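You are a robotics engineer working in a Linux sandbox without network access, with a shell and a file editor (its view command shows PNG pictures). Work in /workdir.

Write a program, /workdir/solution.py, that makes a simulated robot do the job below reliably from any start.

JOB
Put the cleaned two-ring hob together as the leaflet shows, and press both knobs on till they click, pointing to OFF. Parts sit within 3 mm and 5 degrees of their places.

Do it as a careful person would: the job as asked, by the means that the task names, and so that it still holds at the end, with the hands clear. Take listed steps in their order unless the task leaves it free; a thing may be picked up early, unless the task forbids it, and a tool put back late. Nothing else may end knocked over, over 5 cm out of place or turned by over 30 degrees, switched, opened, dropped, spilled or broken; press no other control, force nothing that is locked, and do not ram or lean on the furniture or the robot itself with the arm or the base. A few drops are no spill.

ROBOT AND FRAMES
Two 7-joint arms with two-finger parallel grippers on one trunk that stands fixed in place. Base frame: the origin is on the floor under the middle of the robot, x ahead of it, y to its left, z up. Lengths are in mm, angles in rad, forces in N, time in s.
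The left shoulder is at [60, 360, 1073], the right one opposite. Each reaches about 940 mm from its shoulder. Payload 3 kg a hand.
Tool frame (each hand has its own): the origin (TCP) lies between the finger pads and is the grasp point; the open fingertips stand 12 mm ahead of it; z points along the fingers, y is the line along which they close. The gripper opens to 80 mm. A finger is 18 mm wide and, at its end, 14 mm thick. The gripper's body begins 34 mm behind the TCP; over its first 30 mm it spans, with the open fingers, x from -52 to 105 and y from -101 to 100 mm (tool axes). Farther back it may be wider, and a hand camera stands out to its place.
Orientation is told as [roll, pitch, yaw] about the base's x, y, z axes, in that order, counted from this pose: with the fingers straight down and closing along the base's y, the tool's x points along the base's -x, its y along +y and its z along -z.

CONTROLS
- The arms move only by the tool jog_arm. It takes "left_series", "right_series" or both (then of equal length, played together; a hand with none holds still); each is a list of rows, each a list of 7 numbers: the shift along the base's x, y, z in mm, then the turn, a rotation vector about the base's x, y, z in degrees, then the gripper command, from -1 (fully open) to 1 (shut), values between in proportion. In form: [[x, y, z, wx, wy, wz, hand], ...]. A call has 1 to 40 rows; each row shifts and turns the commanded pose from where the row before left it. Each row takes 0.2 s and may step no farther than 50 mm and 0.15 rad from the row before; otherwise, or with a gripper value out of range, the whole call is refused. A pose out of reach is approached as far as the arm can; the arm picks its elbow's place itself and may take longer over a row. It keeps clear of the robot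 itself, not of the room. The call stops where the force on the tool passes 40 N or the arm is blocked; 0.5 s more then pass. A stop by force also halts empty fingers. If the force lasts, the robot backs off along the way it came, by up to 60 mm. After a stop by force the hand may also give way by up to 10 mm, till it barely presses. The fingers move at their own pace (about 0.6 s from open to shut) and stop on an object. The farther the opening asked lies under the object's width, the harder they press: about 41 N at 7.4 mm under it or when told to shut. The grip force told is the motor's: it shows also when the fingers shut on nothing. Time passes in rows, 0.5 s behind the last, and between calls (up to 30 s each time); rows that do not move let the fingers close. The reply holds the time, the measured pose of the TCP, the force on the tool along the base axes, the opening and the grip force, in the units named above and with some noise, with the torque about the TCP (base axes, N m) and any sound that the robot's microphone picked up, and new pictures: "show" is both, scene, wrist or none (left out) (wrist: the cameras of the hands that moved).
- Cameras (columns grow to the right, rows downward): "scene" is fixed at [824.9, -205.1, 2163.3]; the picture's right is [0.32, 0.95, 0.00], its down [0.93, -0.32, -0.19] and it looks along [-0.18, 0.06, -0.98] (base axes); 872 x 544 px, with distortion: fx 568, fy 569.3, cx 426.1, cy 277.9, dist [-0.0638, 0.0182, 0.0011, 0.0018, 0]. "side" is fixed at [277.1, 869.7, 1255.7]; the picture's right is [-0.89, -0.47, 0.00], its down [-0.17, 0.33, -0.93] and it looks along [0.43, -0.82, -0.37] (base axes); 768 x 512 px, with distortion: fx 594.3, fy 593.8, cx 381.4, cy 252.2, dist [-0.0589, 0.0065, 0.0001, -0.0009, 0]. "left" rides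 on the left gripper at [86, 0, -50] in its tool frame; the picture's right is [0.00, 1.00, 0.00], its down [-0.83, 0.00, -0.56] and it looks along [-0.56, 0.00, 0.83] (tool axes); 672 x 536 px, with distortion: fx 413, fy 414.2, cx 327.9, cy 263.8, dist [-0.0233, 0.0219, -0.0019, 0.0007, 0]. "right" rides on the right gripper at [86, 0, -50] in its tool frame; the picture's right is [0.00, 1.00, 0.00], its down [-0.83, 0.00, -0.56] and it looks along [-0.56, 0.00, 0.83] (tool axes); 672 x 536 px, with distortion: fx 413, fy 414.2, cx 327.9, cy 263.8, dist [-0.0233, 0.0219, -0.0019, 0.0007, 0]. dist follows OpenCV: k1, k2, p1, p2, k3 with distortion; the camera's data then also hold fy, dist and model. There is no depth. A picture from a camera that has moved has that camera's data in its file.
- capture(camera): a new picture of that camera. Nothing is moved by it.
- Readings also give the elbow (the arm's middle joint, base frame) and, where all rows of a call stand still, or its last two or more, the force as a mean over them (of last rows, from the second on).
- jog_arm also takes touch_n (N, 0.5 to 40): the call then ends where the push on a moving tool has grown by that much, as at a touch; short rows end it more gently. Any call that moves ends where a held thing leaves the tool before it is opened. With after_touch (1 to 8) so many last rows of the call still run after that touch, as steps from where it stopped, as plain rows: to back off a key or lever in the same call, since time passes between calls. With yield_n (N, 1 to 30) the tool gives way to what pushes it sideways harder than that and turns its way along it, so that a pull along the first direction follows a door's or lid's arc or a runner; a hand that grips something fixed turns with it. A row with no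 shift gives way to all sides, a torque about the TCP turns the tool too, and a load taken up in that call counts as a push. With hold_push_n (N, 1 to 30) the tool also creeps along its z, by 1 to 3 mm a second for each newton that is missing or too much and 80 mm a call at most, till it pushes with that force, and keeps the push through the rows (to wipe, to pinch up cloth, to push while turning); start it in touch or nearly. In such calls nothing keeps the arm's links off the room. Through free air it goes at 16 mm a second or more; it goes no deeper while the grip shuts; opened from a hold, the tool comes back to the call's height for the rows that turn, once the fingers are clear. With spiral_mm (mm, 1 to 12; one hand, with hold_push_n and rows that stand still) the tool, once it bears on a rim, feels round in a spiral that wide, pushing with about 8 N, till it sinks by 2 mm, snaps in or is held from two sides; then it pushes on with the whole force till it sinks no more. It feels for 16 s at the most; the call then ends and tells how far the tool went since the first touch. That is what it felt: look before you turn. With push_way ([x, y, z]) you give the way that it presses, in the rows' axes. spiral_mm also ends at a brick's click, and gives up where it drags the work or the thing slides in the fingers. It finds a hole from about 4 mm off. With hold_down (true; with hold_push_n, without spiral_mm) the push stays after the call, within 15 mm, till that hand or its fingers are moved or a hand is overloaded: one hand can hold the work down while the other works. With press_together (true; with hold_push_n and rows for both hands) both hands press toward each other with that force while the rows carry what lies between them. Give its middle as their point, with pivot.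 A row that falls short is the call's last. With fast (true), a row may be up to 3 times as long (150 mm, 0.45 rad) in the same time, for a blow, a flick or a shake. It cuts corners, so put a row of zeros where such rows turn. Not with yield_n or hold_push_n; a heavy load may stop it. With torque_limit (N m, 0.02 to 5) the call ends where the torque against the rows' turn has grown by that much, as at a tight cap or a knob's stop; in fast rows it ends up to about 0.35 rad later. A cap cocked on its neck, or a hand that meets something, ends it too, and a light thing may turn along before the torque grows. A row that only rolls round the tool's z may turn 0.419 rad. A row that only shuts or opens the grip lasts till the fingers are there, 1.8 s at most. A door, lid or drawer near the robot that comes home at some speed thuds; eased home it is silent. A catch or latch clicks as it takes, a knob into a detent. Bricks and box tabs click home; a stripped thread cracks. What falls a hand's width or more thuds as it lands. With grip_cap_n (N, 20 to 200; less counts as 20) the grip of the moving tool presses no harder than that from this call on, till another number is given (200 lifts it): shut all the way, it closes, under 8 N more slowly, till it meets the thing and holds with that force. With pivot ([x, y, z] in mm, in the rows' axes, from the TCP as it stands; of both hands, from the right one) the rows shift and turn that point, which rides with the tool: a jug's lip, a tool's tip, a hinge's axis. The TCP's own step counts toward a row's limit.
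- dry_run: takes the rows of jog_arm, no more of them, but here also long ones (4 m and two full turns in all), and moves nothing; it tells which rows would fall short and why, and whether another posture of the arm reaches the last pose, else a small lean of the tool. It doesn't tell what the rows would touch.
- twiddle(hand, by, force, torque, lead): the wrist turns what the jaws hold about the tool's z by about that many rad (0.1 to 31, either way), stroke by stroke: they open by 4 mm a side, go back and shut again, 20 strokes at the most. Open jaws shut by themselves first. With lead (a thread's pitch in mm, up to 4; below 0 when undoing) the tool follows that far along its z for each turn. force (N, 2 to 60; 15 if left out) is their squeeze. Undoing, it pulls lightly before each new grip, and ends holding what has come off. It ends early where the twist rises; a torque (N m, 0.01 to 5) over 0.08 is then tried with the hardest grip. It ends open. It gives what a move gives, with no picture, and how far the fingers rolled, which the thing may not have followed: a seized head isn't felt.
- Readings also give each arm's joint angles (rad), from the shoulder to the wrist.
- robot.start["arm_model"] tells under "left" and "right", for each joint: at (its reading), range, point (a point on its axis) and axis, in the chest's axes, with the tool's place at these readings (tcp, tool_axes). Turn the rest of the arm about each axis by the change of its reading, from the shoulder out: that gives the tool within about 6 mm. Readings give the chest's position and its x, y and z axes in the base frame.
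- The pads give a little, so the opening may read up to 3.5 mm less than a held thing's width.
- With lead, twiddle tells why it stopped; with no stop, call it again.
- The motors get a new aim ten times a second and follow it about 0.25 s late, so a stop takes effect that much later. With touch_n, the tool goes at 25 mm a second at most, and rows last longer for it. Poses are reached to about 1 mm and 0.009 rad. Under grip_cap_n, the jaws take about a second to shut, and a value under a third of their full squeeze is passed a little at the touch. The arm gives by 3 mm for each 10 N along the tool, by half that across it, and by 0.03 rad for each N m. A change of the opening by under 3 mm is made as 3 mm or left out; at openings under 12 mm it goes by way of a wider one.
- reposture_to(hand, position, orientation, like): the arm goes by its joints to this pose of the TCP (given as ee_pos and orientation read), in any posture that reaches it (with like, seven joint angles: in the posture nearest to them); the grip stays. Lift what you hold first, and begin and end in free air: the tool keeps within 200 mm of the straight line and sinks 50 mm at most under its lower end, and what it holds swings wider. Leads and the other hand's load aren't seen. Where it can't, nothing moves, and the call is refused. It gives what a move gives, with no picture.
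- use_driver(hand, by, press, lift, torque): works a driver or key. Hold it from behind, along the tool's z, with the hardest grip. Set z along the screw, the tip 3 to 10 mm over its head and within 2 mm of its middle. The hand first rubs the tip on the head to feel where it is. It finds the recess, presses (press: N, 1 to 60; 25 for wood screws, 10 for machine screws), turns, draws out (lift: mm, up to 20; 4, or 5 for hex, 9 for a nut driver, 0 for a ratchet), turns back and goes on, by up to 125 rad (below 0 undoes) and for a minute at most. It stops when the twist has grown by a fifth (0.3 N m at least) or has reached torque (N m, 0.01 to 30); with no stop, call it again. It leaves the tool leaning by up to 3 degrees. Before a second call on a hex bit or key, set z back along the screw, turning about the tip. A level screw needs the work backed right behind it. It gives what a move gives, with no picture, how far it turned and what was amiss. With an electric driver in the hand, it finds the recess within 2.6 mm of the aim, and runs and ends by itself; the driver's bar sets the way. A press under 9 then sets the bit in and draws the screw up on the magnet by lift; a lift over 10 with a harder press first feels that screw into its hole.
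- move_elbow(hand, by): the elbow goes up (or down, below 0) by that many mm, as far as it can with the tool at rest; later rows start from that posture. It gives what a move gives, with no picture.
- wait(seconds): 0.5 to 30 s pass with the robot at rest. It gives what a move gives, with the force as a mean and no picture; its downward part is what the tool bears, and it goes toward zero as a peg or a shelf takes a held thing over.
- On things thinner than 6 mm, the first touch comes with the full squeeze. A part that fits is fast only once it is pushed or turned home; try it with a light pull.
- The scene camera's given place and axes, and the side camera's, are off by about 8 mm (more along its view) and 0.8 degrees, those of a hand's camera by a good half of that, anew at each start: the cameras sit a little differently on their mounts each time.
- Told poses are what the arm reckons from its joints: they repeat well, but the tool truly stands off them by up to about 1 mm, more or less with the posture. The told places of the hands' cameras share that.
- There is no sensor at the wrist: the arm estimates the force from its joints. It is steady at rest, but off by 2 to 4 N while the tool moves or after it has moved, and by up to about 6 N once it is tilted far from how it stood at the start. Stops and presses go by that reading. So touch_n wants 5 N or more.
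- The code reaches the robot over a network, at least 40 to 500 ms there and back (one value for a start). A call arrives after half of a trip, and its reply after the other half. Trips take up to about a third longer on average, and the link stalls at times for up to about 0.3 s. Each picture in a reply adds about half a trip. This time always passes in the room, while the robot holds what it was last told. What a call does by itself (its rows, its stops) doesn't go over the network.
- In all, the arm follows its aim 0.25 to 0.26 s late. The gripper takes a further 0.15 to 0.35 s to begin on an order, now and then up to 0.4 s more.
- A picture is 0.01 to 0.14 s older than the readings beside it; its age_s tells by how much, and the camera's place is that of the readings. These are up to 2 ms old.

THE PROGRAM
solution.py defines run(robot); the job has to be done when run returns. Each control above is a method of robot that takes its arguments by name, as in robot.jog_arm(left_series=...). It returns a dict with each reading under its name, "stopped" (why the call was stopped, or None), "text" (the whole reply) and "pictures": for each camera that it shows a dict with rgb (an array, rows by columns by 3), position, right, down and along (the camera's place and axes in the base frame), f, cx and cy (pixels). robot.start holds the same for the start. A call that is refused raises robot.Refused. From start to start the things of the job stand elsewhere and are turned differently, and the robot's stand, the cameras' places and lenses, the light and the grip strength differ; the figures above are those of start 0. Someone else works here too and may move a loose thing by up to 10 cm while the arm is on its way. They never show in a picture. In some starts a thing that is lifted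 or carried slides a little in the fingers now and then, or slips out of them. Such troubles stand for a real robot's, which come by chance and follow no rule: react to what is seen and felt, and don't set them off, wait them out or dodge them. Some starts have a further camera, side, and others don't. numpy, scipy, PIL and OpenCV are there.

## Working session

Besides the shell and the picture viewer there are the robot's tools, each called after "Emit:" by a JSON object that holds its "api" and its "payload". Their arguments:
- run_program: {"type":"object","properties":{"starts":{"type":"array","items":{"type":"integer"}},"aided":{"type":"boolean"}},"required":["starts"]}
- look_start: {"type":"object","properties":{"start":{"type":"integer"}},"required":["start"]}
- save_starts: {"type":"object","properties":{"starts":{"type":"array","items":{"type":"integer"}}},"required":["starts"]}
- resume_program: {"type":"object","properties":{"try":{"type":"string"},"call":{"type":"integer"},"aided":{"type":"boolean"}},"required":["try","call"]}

Start 0 reads:
time: 0.0
left_ee_pos: [612.9, 152.2, 1166.5]
left_orientation: [-0.003, 0.0, 0.002]
left_wrist_force: [0.0, 0.0, 0.0]
left_ft_torque: [0.0, 0.0, 0.0]
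left_finger_gap: 80.0
left_grasp_force: 0.0
left_joint angles: [0.244, 0.089, 0.12, 1.712, -0.009, 1.34, 0.368]
left_elbow: [163.9, 324.0, 1381.1]
right_ee_pos: [465.1, -276.3, 1145.0]
right_orientation: [0.0, 0.0, 0.002]
right_wrist_force: [0.0, 0.0, 0.0]
right_ft_torque: [0.0, 0.0, 0.0]
right_finger_gap: 80.0
right_grasp_force: 0.1
right_joint angles: [0.105, -0.457, 0.086, 2.342, 0.04, 1.257, 0.168]
right_elbow: [-6.0, -360.1, 1392.8]
chest position: [-0.1, -0.1, 1072.9]
chest axes: [[1.0, 0.0, 0.0], [0.0, 1.0, 0.0], [0.0, 0.0, 1.0]]
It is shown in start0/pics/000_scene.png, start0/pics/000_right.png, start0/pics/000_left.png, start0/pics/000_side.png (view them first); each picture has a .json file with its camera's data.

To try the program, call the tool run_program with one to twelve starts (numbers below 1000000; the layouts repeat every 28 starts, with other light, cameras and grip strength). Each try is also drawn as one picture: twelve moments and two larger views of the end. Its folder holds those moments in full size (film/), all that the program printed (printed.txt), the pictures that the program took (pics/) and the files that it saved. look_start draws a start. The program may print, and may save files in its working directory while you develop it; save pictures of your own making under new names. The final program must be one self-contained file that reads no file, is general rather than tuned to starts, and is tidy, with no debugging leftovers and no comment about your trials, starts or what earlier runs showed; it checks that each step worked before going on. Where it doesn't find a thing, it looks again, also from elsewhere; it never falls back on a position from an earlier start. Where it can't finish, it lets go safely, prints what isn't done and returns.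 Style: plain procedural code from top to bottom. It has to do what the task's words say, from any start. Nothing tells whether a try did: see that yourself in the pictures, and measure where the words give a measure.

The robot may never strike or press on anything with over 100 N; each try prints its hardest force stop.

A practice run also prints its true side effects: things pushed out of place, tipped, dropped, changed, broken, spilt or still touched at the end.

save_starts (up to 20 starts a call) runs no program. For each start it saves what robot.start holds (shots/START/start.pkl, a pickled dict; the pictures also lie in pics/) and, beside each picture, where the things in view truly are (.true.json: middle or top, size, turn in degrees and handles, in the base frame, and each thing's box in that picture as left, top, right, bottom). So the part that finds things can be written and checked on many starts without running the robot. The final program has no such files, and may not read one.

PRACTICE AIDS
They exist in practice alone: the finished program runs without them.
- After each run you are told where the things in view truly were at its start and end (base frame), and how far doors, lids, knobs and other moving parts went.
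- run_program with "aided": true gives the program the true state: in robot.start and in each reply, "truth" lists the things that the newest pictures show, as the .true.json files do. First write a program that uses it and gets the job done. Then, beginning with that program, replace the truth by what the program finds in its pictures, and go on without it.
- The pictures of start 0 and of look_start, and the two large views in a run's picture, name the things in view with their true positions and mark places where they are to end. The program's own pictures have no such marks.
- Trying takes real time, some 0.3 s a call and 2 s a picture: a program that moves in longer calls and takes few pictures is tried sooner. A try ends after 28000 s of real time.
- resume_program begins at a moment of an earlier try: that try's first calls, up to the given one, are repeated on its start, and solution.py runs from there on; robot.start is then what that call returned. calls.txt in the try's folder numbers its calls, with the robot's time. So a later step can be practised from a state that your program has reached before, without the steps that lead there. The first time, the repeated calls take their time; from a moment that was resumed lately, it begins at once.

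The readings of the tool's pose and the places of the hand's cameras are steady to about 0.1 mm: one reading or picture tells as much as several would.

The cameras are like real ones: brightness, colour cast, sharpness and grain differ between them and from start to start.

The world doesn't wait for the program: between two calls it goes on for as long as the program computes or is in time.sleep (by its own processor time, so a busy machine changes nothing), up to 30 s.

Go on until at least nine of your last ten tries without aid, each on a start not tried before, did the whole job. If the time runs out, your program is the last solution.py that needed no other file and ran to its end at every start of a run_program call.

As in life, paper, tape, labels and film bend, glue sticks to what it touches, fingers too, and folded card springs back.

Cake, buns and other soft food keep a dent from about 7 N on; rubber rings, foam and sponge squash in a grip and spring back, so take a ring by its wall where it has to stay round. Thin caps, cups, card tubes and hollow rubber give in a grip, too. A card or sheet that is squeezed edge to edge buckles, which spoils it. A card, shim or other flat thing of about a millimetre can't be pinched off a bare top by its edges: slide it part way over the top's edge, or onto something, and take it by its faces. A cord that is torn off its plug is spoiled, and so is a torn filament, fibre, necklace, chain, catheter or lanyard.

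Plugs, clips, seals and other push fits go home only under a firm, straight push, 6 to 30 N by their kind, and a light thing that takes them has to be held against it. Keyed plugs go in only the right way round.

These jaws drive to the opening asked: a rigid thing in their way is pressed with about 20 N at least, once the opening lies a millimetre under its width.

```bash
cd /workdir; ls -laR . | head -60; nproc; python3 -c "import cv2, numpy, scipy; print(cv2.__version__, numpy.__version__, scipy.__version__)"
```

```text
.:
total 16
drwxr-xr-x  4 agent agent 4096 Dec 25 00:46 .
drwxr-xr-x 22 root  root  4096 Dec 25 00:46 ..
drwxr-xr-x  2 agent agent 4096 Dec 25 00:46 pics
drwxr-xr-x  3 agent agent 4096 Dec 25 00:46 start0

./pics:
total 8
drwxr-xr-x 2 agent agent 4096 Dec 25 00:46 .
drwxr-xr-x 4 agent agent 4096 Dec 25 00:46 ..

./start0:
total 12
drwxr-xr-x 3 agent agent 4096 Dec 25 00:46 .
drwxr-xr-x 4 agent agent 4096 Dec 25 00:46 ..
drwxr-xr-x 2 agent agent 4096 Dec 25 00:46 pics

./start0/pics:
total 2040
drwxr-xr-x 2 agent agent   4096 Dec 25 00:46 .
drwxr-xr-x 3 agent agent   4096 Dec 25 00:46 ..
-rw-r--r-- 1 agent agent    269 Jan  1  1970 000_left.json
-rw-r--r-- 1 agent agent 445185 Jan  1  1970 000_left.png
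-rw-r--r-- 1 agent agent    271 Jan  1  1970 000_right.json
-rw-r--r-- 1 agent agent 418558 Jan  1  1970 000_right.png
-rw-r--r-- 1 agent agent    273 Jan  1  1970 000_scene.json
-rw-r--r-- 1 agent agent 612916 Jan  1  1970 000_scene.png
-rw-r--r-- 1 agent agent    274 Jan  1  1970 000_side.json
-rw-r--r-- 1 agent agent 579390 Jan  1  1970 000_side.png
2
4.12.0 2.3.5 1.16.1
```

View /workdir/start0/pics/000_scene.png

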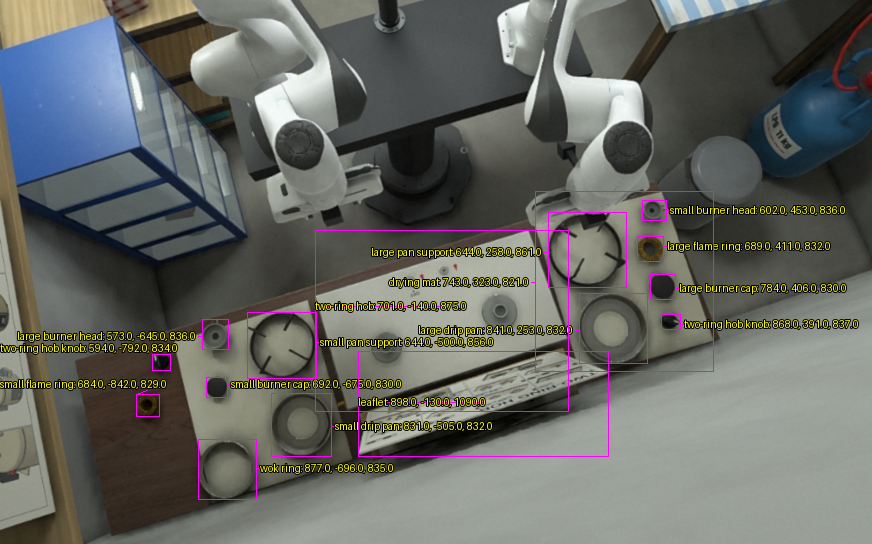

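View /workdir/start0/pics/000_right.png

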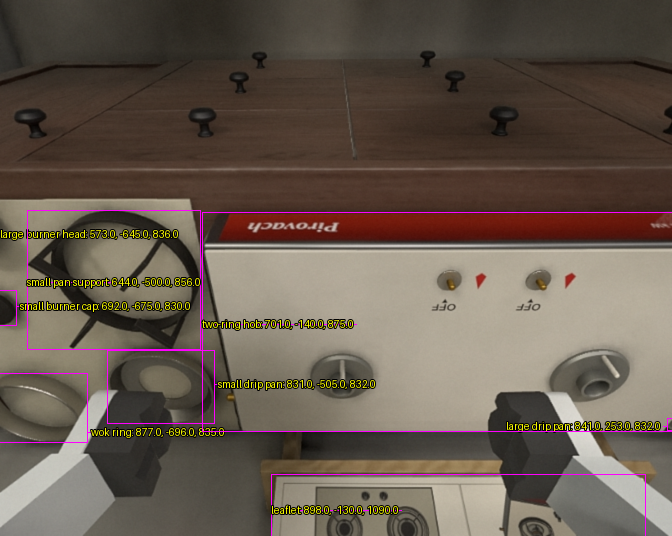

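View /workdir/start0/pics/000_left.png

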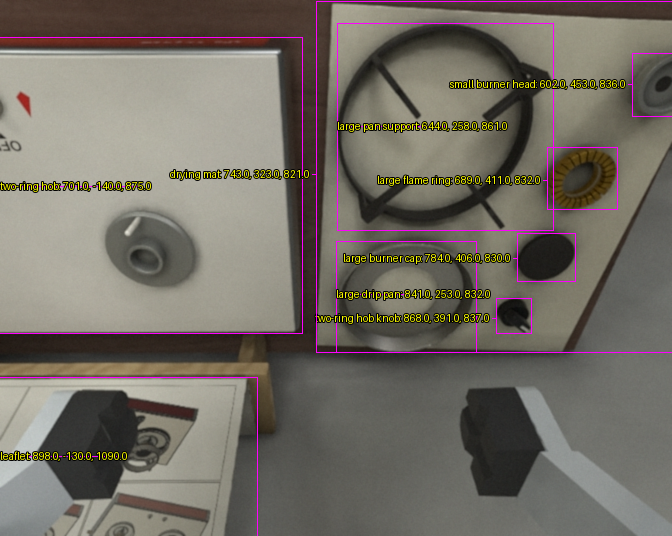

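View /workdir/start0/pics/000_side.png

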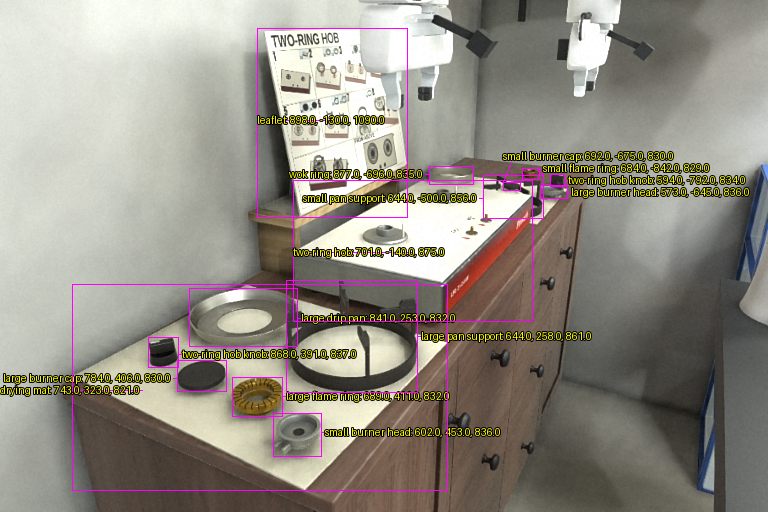

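Emit:
{"api": "save_starts", "payload": {"starts": [0,1,2,3,4,5,6,7,8,9,10,11,12,13]}}

```text
shots/0: start.pkl, pics/000_scene.true.json, pics/000_right.true.json, pics/000_left.true.json, pics/000_side.true.json
shots/1: start.pkl, pics/000_scene.true.json, pics/000_right.true.json, pics/000_left.true.json, pics/000_side.true.json
shots/2: start.pkl, pics/000_scene.true.json, pics/000_right.true.json, pics/000_left.true.json, pics/000_side.true.json
shots/3: start.pkl, pics/000_scene.true.json, pics/000_right.true.json, pics/000_left.true.json, pics/000_side.true.json
shots/4: start.pkl, pics/000_scene.true.json, pics/000_right.true.json, pics/000_left.true.json, pics/000_side.true.json
shots/5: start.pkl, pics/000_scene.true.json, pics/000_right.true.json, pics/000_left.true.json, pics/000_side.true.json
shots/6: start.pkl, pics/000_scene.true.json, pics/000_right.true.json, pics/000_left.true.json, pics/000_side.true.json
shots/7: start.pkl, pics/000_scene.true.json, pics/000_right.true.json, pics/000_left.true.json, pics/000_side.true.json
shots/8: start.pkl, pics/000_scene.true.json, pics/000_right.true.json, pics/000_left.true.json, pics/000_side.true.json
shots/9: start.pkl, pics/000_scene.true.json, pics/000_right.true.json, pics/000_left.true.json, pics/000_side.true.json
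shots/10: start.pkl, pics/000_scene.true.json, pics/000_right.true.json, pics/000_left.true.json, pics/000_side.true.json
shots/11: start.pkl, pics/000_scene.true.json, pics/000_right.true.json, pics/000_left.true.json, pics/000_side.true.json
shots/12: start.pkl, pics/000_scene.true.json, pics/000_right.true.json, pics/000_left.true.json, pics/000_side.true.json
shots/13: start.pkl, pics/000_scene.true.json, pics/000_right.true.json, pics/000_left.true.json, pics/000_side.true.json
```

```bash
cd /workdir; cat start0/pics/*.json; ls -R shots | head -40
```

```text
{"position": [527.5, 153.1, 1216.7], "right": [-0.0037, 1.0, -0.0016], "down": [0.8271, 0.004, 0.562], "along": [0.562, 0.0007, -0.8272], "f": 413.0, "cx": 327.9, "cy": 263.8, "fy": 414.2, "dist": [-0.0233, 0.0219, -0.0019, 0.0007, 0], "model": "radial", "age_s": 0.03}{"position": [378.9, -276.2, 1196.3], "right": [-0.0023, 1.0, 0.001], "down": [0.8273, 0.0014, 0.5617], "along": [0.5617, 0.0021, -0.8273], "f": 413.0, "cx": 327.9, "cy": 263.8, "fy": 414.2, "dist": [-0.0233, 0.0219, -0.0019, 0.0007, 0], "model": "radial", "age_s": 0.03}{"position": [824.9, -205.1, 2163.3], "right": [0.3222, 0.9467, 0.0], "down": [0.9292, -0.3162, -0.1915], "along": [-0.1813, 0.0617, -0.9815], "f": 568.0, "cx": 426.1, "cy": 277.9, "fy": 569.3, "dist": [-0.0638, 0.0182, 0.0011, 0.0018, 0], "model": "radial", "age_s": 0.08}{"position": [277.1, 869.7, 1255.7], "right": [-0.8852, -0.4652, 0.0], "down": [-0.1709, 0.3253, -0.93], "along": [0.4327, -0.8233, -0.3675], "f": 594.3, "cx": 381.4, "cy": 252.2, "fy": 593.8, "dist": [-0.0589, 0.0065, 0.0001, -0.0009, 0], "model": "radial", "age_s": 0.063}shots:
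0
1
10
11
12
13
2
3
4
5
6
7
8
9

shots/0:
pics
start.pkl

shots/0/pics:
000_left.json
000_left.png
000_left.true.json
000_right.json
000_right.png
000_right.true.json
000_scene.json
000_scene.png
000_scene.true.json
000_side.json
000_side.png
000_side.true.json

shots/1:
pics
start.pkl

shots/1/pics:
000_left.json
```

```bash
cd /workdir; cat shots/0/pics/000_scene.true.json; echo; python3 -c "
import pickle
d=pickle.load(open('shots/0/start.pkl','rb'))
for k,v in d.items():
    if k=='pictures':
        for c,p in v.items(): print(c,{a:(b if a!='rgb' else b.shape) for a,b in p.items()})
    else: print(k,v)
"
```

```text
{"time_s": 0.0, "things": [{"name": "large drip pan", "centre": [841.0, 253.0, 832.0], "size": [162.0, 162.0, 18.0], "yaw": -93.0, "tilt": 0, "foot_top_z": [823.0, 841.0], "box": [579, 293, 647, 363]}, {"name": "large burner head", "centre": [573.0, -645.0, 836.0], "size": [60.0, 70.0, 26.0], "yaw": -103.0, "tilt": 0, "foot_top_z": [823.0, 849.0], "box": [202, 319, 228, 349]}, {"name": "large flame ring", "centre": [689.0, 411.0, 832.0], "size": [59.0, 59.0, 19.0], "yaw": -93.0, "tilt": 0, "foot_top_z": [823.0, 842.0], "box": [637, 236, 663, 261]}, {"name": "large burner cap", "centre": [784.0, 406.0, 830.0], "size": [60.0, 60.0, 14.0], "yaw": -93.0, "tilt": 0, "foot_top_z": [823.0, 837.0], "box": [650, 274, 675, 299]}, {"name": "large pan support", "centre": [644.0, 258.0, 861.0], "size": [174.0, 174.0, 76.0], "yaw": -93.0, "tilt": 0, "foot_top_z": [823.0, 899.0], "box": [548, 212, 626, 287]}, {"name": "small drip pan", "centre": [831.0, -505.0, 832.0], "size": [138.0, 138.0, 18.0], "yaw": -90.0, "tilt": 0, "foot_top_z": [823.0, 841.0], "box": [271, 393, 331, 456]}, {"name": "small burner head", "centre": [602.0, 453.0, 836.0], "size": [48.0, 58.0, 26.0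], "yaw": 177.0, "tilt": 0, "foot_top_z": [823.0, 849.0], "box": [642, 200, 666, 220]}, {"name": "small flame ring", "centre": [684.0, -842.0, 829.0], "size": [47.0, 47.0, 19.0], "yaw": -112.0, "tilt": 0, "foot_top_z": [820.0, 839.0], "box": [136, 394, 159, 416]}, {"name": "small burner cap", "centre": [692.0, -675.0, 830.0], "size": [48.0, 48.0, 14.0], "yaw": 140.0, "tilt": 0, "foot_top_z": [823.0, 837.0], "box": [206, 377, 227, 397]}, {"name": "small pan support", "centre": [644.0, -500.0, 856.0], "size": [150.0, 150.0, 66.0], "yaw": -90.0, "tilt": 0, "foot_top_z": [823.0, 889.0], "box": [247, 312, 316, 378]}, {"name": "wok ring", "centre": [877.0, -696.0, 835.0], "size": [126.0, 126.0, 24.0], "yaw": 154.0, "tilt": 0, "foot_top_z": [823.0, 847.0], "box": [198, 439, 256, 499]}, {"name": "two-ring hob knob", "centre": [868.0, 391.0, 837.0], "size": [37.0, 37.0, 29.0], "yaw": -38.0, "tilt": 0, "foot_top_z": [823.0, 852.0], "box": [661, 314, 680, 329]}, {"name": "two-ring hob knob", "centre": [594.0, -792.0, 834.0], "size": [37.0, 37.0, 29.0], "yaw": 91.0, "tilt": 0, "foot_top_z": [820.0, 849.0], "box": [152, 354, 170, 370]}, {"name": "two-ring hob", "centre": [701.0, -140.0, 875.0], "size": [540.0, 270.0, 110.0], "yaw": -90.0, "tilt": 0, "foot_top_z": [820.0, 930.0], "box": [315, 230, 568, 411]}, {"name": "drying mat", "centre": [743.0, 323.0, 821.0], "size": [335.0, 385.0, 3.0], "yaw": -93.0, "tilt": 0, "foot_top_z": [820.0, 823.0], "box": [535, 191, 713, 371]}, {"name": "leaflet", "centre": [898.0, -130.0, 1090.0], "size": [420.0, 95.0, 300.0], "yaw": -90.0, "tilt": 0, "foot_top_z": [940.0, 1240.0], "box": [358, 351, 608, 456]}]}
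stopped None
text time: 0.0
left_ee_pos: [612.9, 152.2, 1166.5]
left_orientation: [-0.003, 0.0, 0.002]
left_wrist_force: [0.0, 0.0, 0.0]
left_ft_torque: [0.0, 0.0, 0.0]
left_finger_gap: 80.0
left_grasp_force: 0.0
left_joint angles: [0.244, 0.089, 0.12, 1.712, -0.009, 1.34, 0.368]
left_elbow: [163.9, 324.0, 1381.1]
right_ee_pos: [465.1, -276.3, 1145.0]
right_orientation: [0.0, 0.0, 0.002]
right_wrist_force: [0.0, 0.0, 0.0]
right_ft_torque: [0.0, 0.0, 0.0]
right_finger_gap: 80.0
right_grasp_force: 0.1
right_joint angles: [0.105, -0.457, 0.086, 2.342, 0.04, 1.257, 0.168]
right_elbow: [-6.0, -360.1, 1392.8]
chest position: [-0.1, -0.1, 1072.9]
chest axes: [[1.0, 0.0, 0.0], [0.0, 1.0, 0.0], [0.0, 0.0, 1.0]]
time 0.0
left_ee_pos [612.9, 152.2, 1166.5]
left_orientation [-0.003, 0.0, 0.002]
left_wrist_force [0.0, 0.0, 0.0]
left_ft_torque [0.0, 0.0, 0.0]
left_finger_gap 80.0
left_grasp_force 0.0
left_joint angles [0.244, 0.089, 0.12, 1.712, -0.009, 1.34, 0.368]
left_elbow [163.9, 324.0, 1381.1]
right_ee_pos [465.1, -276.3, 1145.0]
right_orientation [0.0, 0.0, 0.002]
right_wrist_force [0.0, 0.0, 0.0]
right_ft_torque [0.0, 0.0, 0.0]
right_finger_gap 80.0
right_grasp_force 0.1
right_joint angles [0.105, -0.457, 0.086, 2.342, 0.04, 1.257, 0.168]
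right_elbow [-6.0, -360.1, 1392.8]
chest position [-0.1, -0.1, 1072.9]
chest axes [[1.0, 0.0, 0.0], [0.0, 1.0, 0.0], [0.0, 0.0, 1.0]]
scene {'position': array([ 824.9, -205.1, 2163.3]), 'right': array([0.3222, 0.9467, 0.    ]), 'down': array([ 0.9292, -0.3162, -0.1915]), 'along': array([-0.1813,  0.0617, -0.9815]), 'f': 568.0, 'cx': 426.1, 'cy': 277.9, 'fy': 569.3, 'dist': array([-0.0638,  0.0182,  0.0011,  0.0018,  0.    ]), 'model': 'radial', 'age_s': 0.08, 'rgb': (544, 872, 3)}
right {'position': array([ 378.9, -276.2, 1196.3]), 'right': array([-0.0023,  1.    ,  0.001 ]), 'down': array([0.8273, 0.0014, 0.5617]), 'along': array([ 0.5617,  0.0021, -0.8273]), 'f': 413.0, 'cx': 327.9, 'cy': 263.8, 'fy': 414.2, 'dist': array([-0.0233,  0.0219, -0.0019,  0.0007,  0.    ]), 'model': 'radial', 'age_s': 0.03, 'rgb': (536, 672, 3)}
left {'position': array([ 527.5,  153.1, 1216.7]), 'right': array([-0.0037,  1.    , -0.0016]), 'down': array([0.8271, 0.004 , 0.562 ]), 'along': array([ 5.620e-01,  7.000e-04, -8.272e-01]), 'f': 413.0, 'cx': 327.9, 'cy': 263.8, 'fy': 414.2, 'dist': array([-0.0233,  0.0219, -0.0019,  0.0007,  0.    ]), 'model': 'radial', 'age_s': 0.03, 'rgb': (536, 672, 3)}
side {'position': array([ 277.1,  869.7, 1255.7]), 'right': array([-0.8852, -0.4652,  0.    ]), 'down': array([-0.1709,  0.3253, -0.93  ]), 'along': array([ 0.4327, -0.8233, -0.3675]), 'f': 594.3, 'cx': 381.4, 'cy': 252.2, 'fy': 593.8, 'dist': array([-0.0589,  0.0065,  0.0001, -0.0009,  0.    ]), 'model': 'radial', 'age_s': 0.063, 'rgb': (512, 768, 3)}
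arm_model {'left': {'at': [0.244, 0.08866, 0.1199, 1.71287, -0.00803, 1.33971, 0.36774], 'range': [[-2.86234, 2.86234], [-1.72788, 1.72788], [-2.86234, 2.86234], [0.10472, 3.03687], [-2.86234, 2.86234], [-0.57596, 3.12414], [-3.64774, 2.07694]], 'point': [[60.0, 360.0, 0.0], [60.0, 360.0, 0.0], [87.2, 353.2, 314.8], [164.0, 324.0, 307.5], [531.0, 184.3, 300.2], [531.0, 184.3, 300.2], [613.1, 152.6, 193.3]], 'axis': [[0.0, 0.0, -1.0], [0.2415, 0.9704, 0.0], [-0.086, 0.0214, -0.9961], [0.3554, 0.9346, -0.0106], [-0.9092, 0.3483, 0.2282], [0.3572, 0.934, -0.0027], [0.0002, 0.0029, 1.0]], 'slides': [False, False, False, False, False, False, False], 'tcp': [613.1, 152.3, 93.3], 'tool_axes': [[-1.0, -0.0025, 0.0002], [-0.0025, 1.0, -0.0029], [-0.0002, -0.0029, -1.0]]}, 'right': {'at': [0.10402, -0.45658, 0.08587, 2.34171, 0.03962, 1.25576, 0.16773], 'range': [[-2.86234, 2.86234], [-1.72788, 1.72788], [-2.86234, 2.86234], [0.10472, 3.03687], [-2.86234, 2.86234], [-0.57596, 3.12414], [-3.64774, 2.07694]], 'point': [[60.0, -360.0, 0.0], [60.0, -360.0, 0.0], [-78.6, -374.5, 283.6], [-5.9, -359.8, 319.9], [378.6, -290.9, 279.0], [378.6, -290.9, 279.0], [465.3, -276.2, 172.0]], 'axis': [[0.0, 0.0, 1.0], [-0.1039, 0.9946, 0.0], [-0.4385, -0.0458, 0.8976], [-0.18, 0.9829, -0.0378], [0.9371, 0.1597, -0.3104], [-0.168, 0.9858, -0.0001], [-0.0006, -0.0002, -1.0]], 'slides': [False, False, False, False, False, False, False], 'tcp': [465.2, -276.2, 72.0], 'tool_axes': [[-1.0, -0.0011, 0.0006], [-0.0011, 1.0, -0.0002], [-0.0006, -0.0002, -1.0]]}}
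```

Emit:
{"api": "save_starts", "payload": {"starts": [14,15,16,17,18,19,20,21,22,23,24,25,26,27]}}

```text
shots/14: start.pkl, pics/000_scene.true.json, pics/000_right.true.json, pics/000_left.true.json, pics/000_side.true.json
shots/15: start.pkl, pics/000_scene.true.json, pics/000_right.true.json, pics/000_left.true.json, pics/000_side.true.json
shots/16: start.pkl, pics/000_scene.true.json, pics/000_right.true.json, pics/000_left.true.json, pics/000_side.true.json
shots/17: start.pkl, pics/000_scene.true.json, pics/000_right.true.json, pics/000_left.true.json, pics/000_side.true.json
shots/18: start.pkl, pics/000_scene.true.json, pics/000_right.true.json, pics/000_left.true.json, pics/000_side.true.json
shots/19: start.pkl, pics/000_scene.true.json, pics/000_right.true.json, pics/000_left.true.json, pics/000_side.true.json
shots/20: start.pkl, pics/000_scene.true.json, pics/000_right.true.json, pics/000_left.true.json, pics/000_side.true.json
shots/21: start.pkl, pics/000_scene.true.json, pics/000_right.true.json, pics/000_left.true.json, pics/000_side.true.json
shots/22: start.pkl, pics/000_scene.true.json, pics/000_right.true.json, pics/000_left.true.json, pics/000_side.true.json
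shots/23: start.pkl, pics/000_scene.true.json, pics/000_right.true.json, pics/000_left.true.json, pics/000_side.true.json
shots/24: start.pkl, pics/000_scene.true.json, pics/000_right.true.json, pics/000_left.true.json, pics/000_side.true.json
shots/25: start.pkl, pics/000_scene.true.json, pics/000_right.true.json, pics/000_left.true.json, pics/000_side.true.json
shots/26: start.pkl, pics/000_scene.true.json, pics/000_right.true.json, pics/000_left.true.json, pics/000_side.true.json
shots/27: start.pkl, pics/000_scene.true.json, pics/000_right.true.json, pics/000_left.true.json, pics/000_side.true.json
```

```bash
cd /workdir; mkdir -p dev; cat > dev/mont.py <<'E'
import sys, cv2, numpy as np
out=sys.argv[1]; cols=int(sys.argv[2]); sc=float(sys.argv[3]); fs=sys.argv[4:]
ims=[]
for f in fs:
    im=cv2.imread(f)
    if im is None: continue
    im=cv2.resize(im,None,fx=sc,fy=sc,interpolation=cv2.INTER_AREA if sc<1 else cv2.INTER_CUBIC)
    cv2.putText(im,f[-32:],(3,12),0,0.4,(0,255,255),1)
    ims.append(im)
h=max(i.shape[0] for i in ims); w=max(i.shape[1] for i in ims)
rows=(len(ims)+cols-1)//cols
M=np.zeros((rows*h,cols*w,3),np.uint8)
for k,i in enumerate(ims):
    M[k//cols*h:k//cols*h+i.shape[0],k%cols*w:k%cols*w+i.shape[1]]=i
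cv2.imwrite(out,M)
E
python3 dev/mont.py /tmp/m1.png 2 1 shots/{1,2,3,4,5,6}/pics/000_scene.png
python3 - <<'E'
import json,glob
for s in range(28):
    T={}
    for f in sorted(glob.glob(f'/workdir/shots/{s}/pics/*.true.json')):
        for t in json.load(open(f))['things']:
            T[(t['name'],tuple(t['centre']))]=t
    h=[t for k,t in T.items() if k[0]=='two-ring hob'][0]
    l=[t for k,t in T.items() if k[0]=='leaflet'][0]
    print(s,len(T),h['centre'],h['size'],h['yaw'],h['foot_top_z'],l['centre'],l['size'],l['yaw'], sorted(set(k[0] for k in T if not any(w in k[0] for w in ['large','small','hob','leaflet']))))
E
```

```text
0 16 [701.0, -140.0, 875.0] [540.0, 270.0, 110.0] -90.0 [820.0, 930.0] [898.0, -130.0, 1090.0] [420.0, 95.0, 300.0] -90.0 ['drying mat', 'wok ring']
1 16 [701.0, -90.0, 875.0] [540.0, 270.0, 110.0] -90.0 [820.0, 930.0] [898.0, -80.0, 1090.0] [420.0, 95.0, 300.0] -90.0 ['drying mat', 'wok ring']
2 15 [701.0, -90.0, 875.0] [540.0, 270.0, 110.0] -90.0 [820.0, 930.0] [898.0, -80.0, 1090.0] [420.0, 95.0, 300.0] -90.0 ['wok ring']
3 16 [701.0, -140.0, 875.0] [540.0, 270.0, 110.0] -90.0 [820.0, 930.0] [898.0, -130.0, 1090.0] [420.0, 95.0, 300.0] -90.0 ['drying mat', 'wok ring']
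4 16 [701.0, -90.0, 875.0] [540.0, 270.0, 110.0] -90.0 [820.0, 930.0] [898.0, -80.0, 1090.0] [420.0, 95.0, 300.0] -90.0 ['drying mat', 'wok ring']
5 16 [701.0, -90.0, 875.0] [540.0, 270.0, 110.0] -90.0 [820.0, 930.0] [898.0, -80.0, 1090.0] [420.0, 95.0, 300.0] -90.0 ['drying mat', 'wok ring']
6 16 [701.0, -90.0, 875.0] [540.0, 270.0, 110.0] -90.0 [820.0, 930.0] [898.0, -80.0, 1090.0] [420.0, 95.0, 300.0] -90.0 ['drying mat', 'wok ring']
7 16 [701.0, -90.0, 875.0] [540.0, 270.0, 110.0] -90.0 [820.0, 930.0] [898.0, -80.0, 1090.0] [420.0, 95.0, 300.0] -90.0 ['drying mat', 'wok ring']
8 16 [701.0, -90.0, 875.0] [540.0, 270.0, 110.0] -90.0 [820.0, 930.0] [898.0, -80.0, 1090.0] [420.0, 95.0, 300.0] -90.0 ['drying mat', 'wok ring']
9 15 [701.0, -140.0, 875.0] [540.0, 270.0, 110.0] -90.0 [820.0, 930.0] [898.0, -130.0, 1090.0] [420.0, 95.0, 300.0] -90.0 ['wok ring']
10 16 [701.0, -190.0, 875.0] [540.0, 270.0, 110.0] -90.0 [820.0, 930.0] [898.0, -180.0, 1090.0] [420.0, 95.0, 300.0] -90.0 ['drying mat', 'wok ring']
11 16 [701.0, -90.0, 875.0] [540.0, 270.0, 110.0] -90.0 [820.0, 930.0] [898.0, -80.0, 1090.0] [420.0, 95.0, 300.0] -90.0 ['drying mat', 'wok ring']
12 16 [701.0, -90.0, 875.0] [540.0, 270.0, 110.0] -90.0 [820.0, 930.0] [898.0, -80.0, 1090.0] [420.0, 95.0, 300.0] -90.0 ['drying mat', 'wok ring']
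13 16 [701.0, -90.0, 875.0] [540.0, 270.0, 110.0] -90.0 [820.0, 930.0] [898.0, -80.0, 1090.0] [420.0, 95.0, 300.0] -90.0 ['drying mat', 'wok ring']
14 16 [701.0, -90.0, 875.0] [540.0, 270.0, 110.0] -90.0 [820.0, 930.0] [898.0, -80.0, 1090.0] [420.0, 95.0, 300.0] -90.0 ['drying mat', 'wok ring']
15 16 [701.0, -90.0, 875.0] [540.0, 270.0, 110.0] -90.0 [820.0, 930.0] [898.0, -80.0, 1090.0] [420.0, 95.0, 300.0] -90.0 ['drying mat', 'wok ring']
16 15 [701.0, -90.0, 875.0] [540.0, 270.0, 110.0] -90.0 [820.0, 930.0] [898.0, -80.0, 1090.0] [420.0, 95.0, 300.0] -90.0 ['wok ring']
17 16 [701.0, -90.0, 875.0] [540.0, 270.0, 110.0] -90.0 [820.0, 930.0] [898.0, -80.0, 1090.0] [420.0, 95.0, 300.0] -90.0 ['drying mat', 'wok ring']
18 15 [701.0, -90.0, 875.0] [540.0, 270.0, 110.0] -90.0 [820.0, 930.0] [898.0, -80.0, 1090.0] [420.0, 95.0, 300.0] -90.0 ['wok ring']
19 16 [701.0, -190.0, 875.0] [540.0, 270.0, 110.0] -90.0 [820.0, 930.0] [898.0, -180.0, 1090.0] [420.0, 95.0, 300.0] -90.0 ['drying mat', 'wok ring']
20 16 [701.0, -90.0, 875.0] [540.0, 270.0, 110.0] -90.0 [820.0, 930.0] [898.0, -80.0, 1090.0] [420.0, 95.0, 300.0] -90.0 ['drying mat', 'wok ring']
21 16 [701.0, -140.0, 875.0] [540.0, 270.0, 110.0] -90.0 [820.0, 930.0] [898.0, -130.0, 1090.0] [420.0, 95.0, 300.0] -90.0 ['drying mat', 'wok ring']
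22 16 [701.0, -90.0, 875.0] [540.0, 270.0, 110.0] -90.0 [820.0, 930.0] [898.0, -80.0, 1090.0] [420.0, 95.0, 300.0] -90.0 ['drying mat', 'wok ring']
23 16 [701.0, -90.0, 875.0] [540.0, 270.0, 110.0] -90.0 [820.0, 930.0] [898.0, -80.0, 1090.0] [420.0, 95.0, 300.0] -90.0 ['drying mat', 'wok ring']
24 16 [701.0, -90.0, 875.0] [540.0, 270.0, 110.0] -90.0 [820.0, 930.0] [898.0, -80.0, 1090.0] [420.0, 95.0, 300.0] -90.0 ['drying mat', 'wok ring']
25 16 [701.0, -90.0, 875.0] [540.0, 270.0, 110.0] -90.0 [820.0, 930.0] [898.0, -80.0, 1090.0] [420.0, 95.0, 300.0] -90.0 ['drying mat', 'wok ring']
26 16 [701.0, -90.0, 875.0] [540.0, 270.0, 110.0] -90.0 [820.0, 930.0] [898.0, -80.0, 1090.0] [420.0, 95.0, 300.0] -90.0 ['drying mat', 'wok ring']
27 16 [701.0, -90.0, 875.0] [540.0, 270.0, 110.0] -90.0 [820.0, 930.0] [898.0, -80.0, 1090.0] [420.0, 95.0, 300.0] -90.0 ['drying mat', 'wok ring']
```

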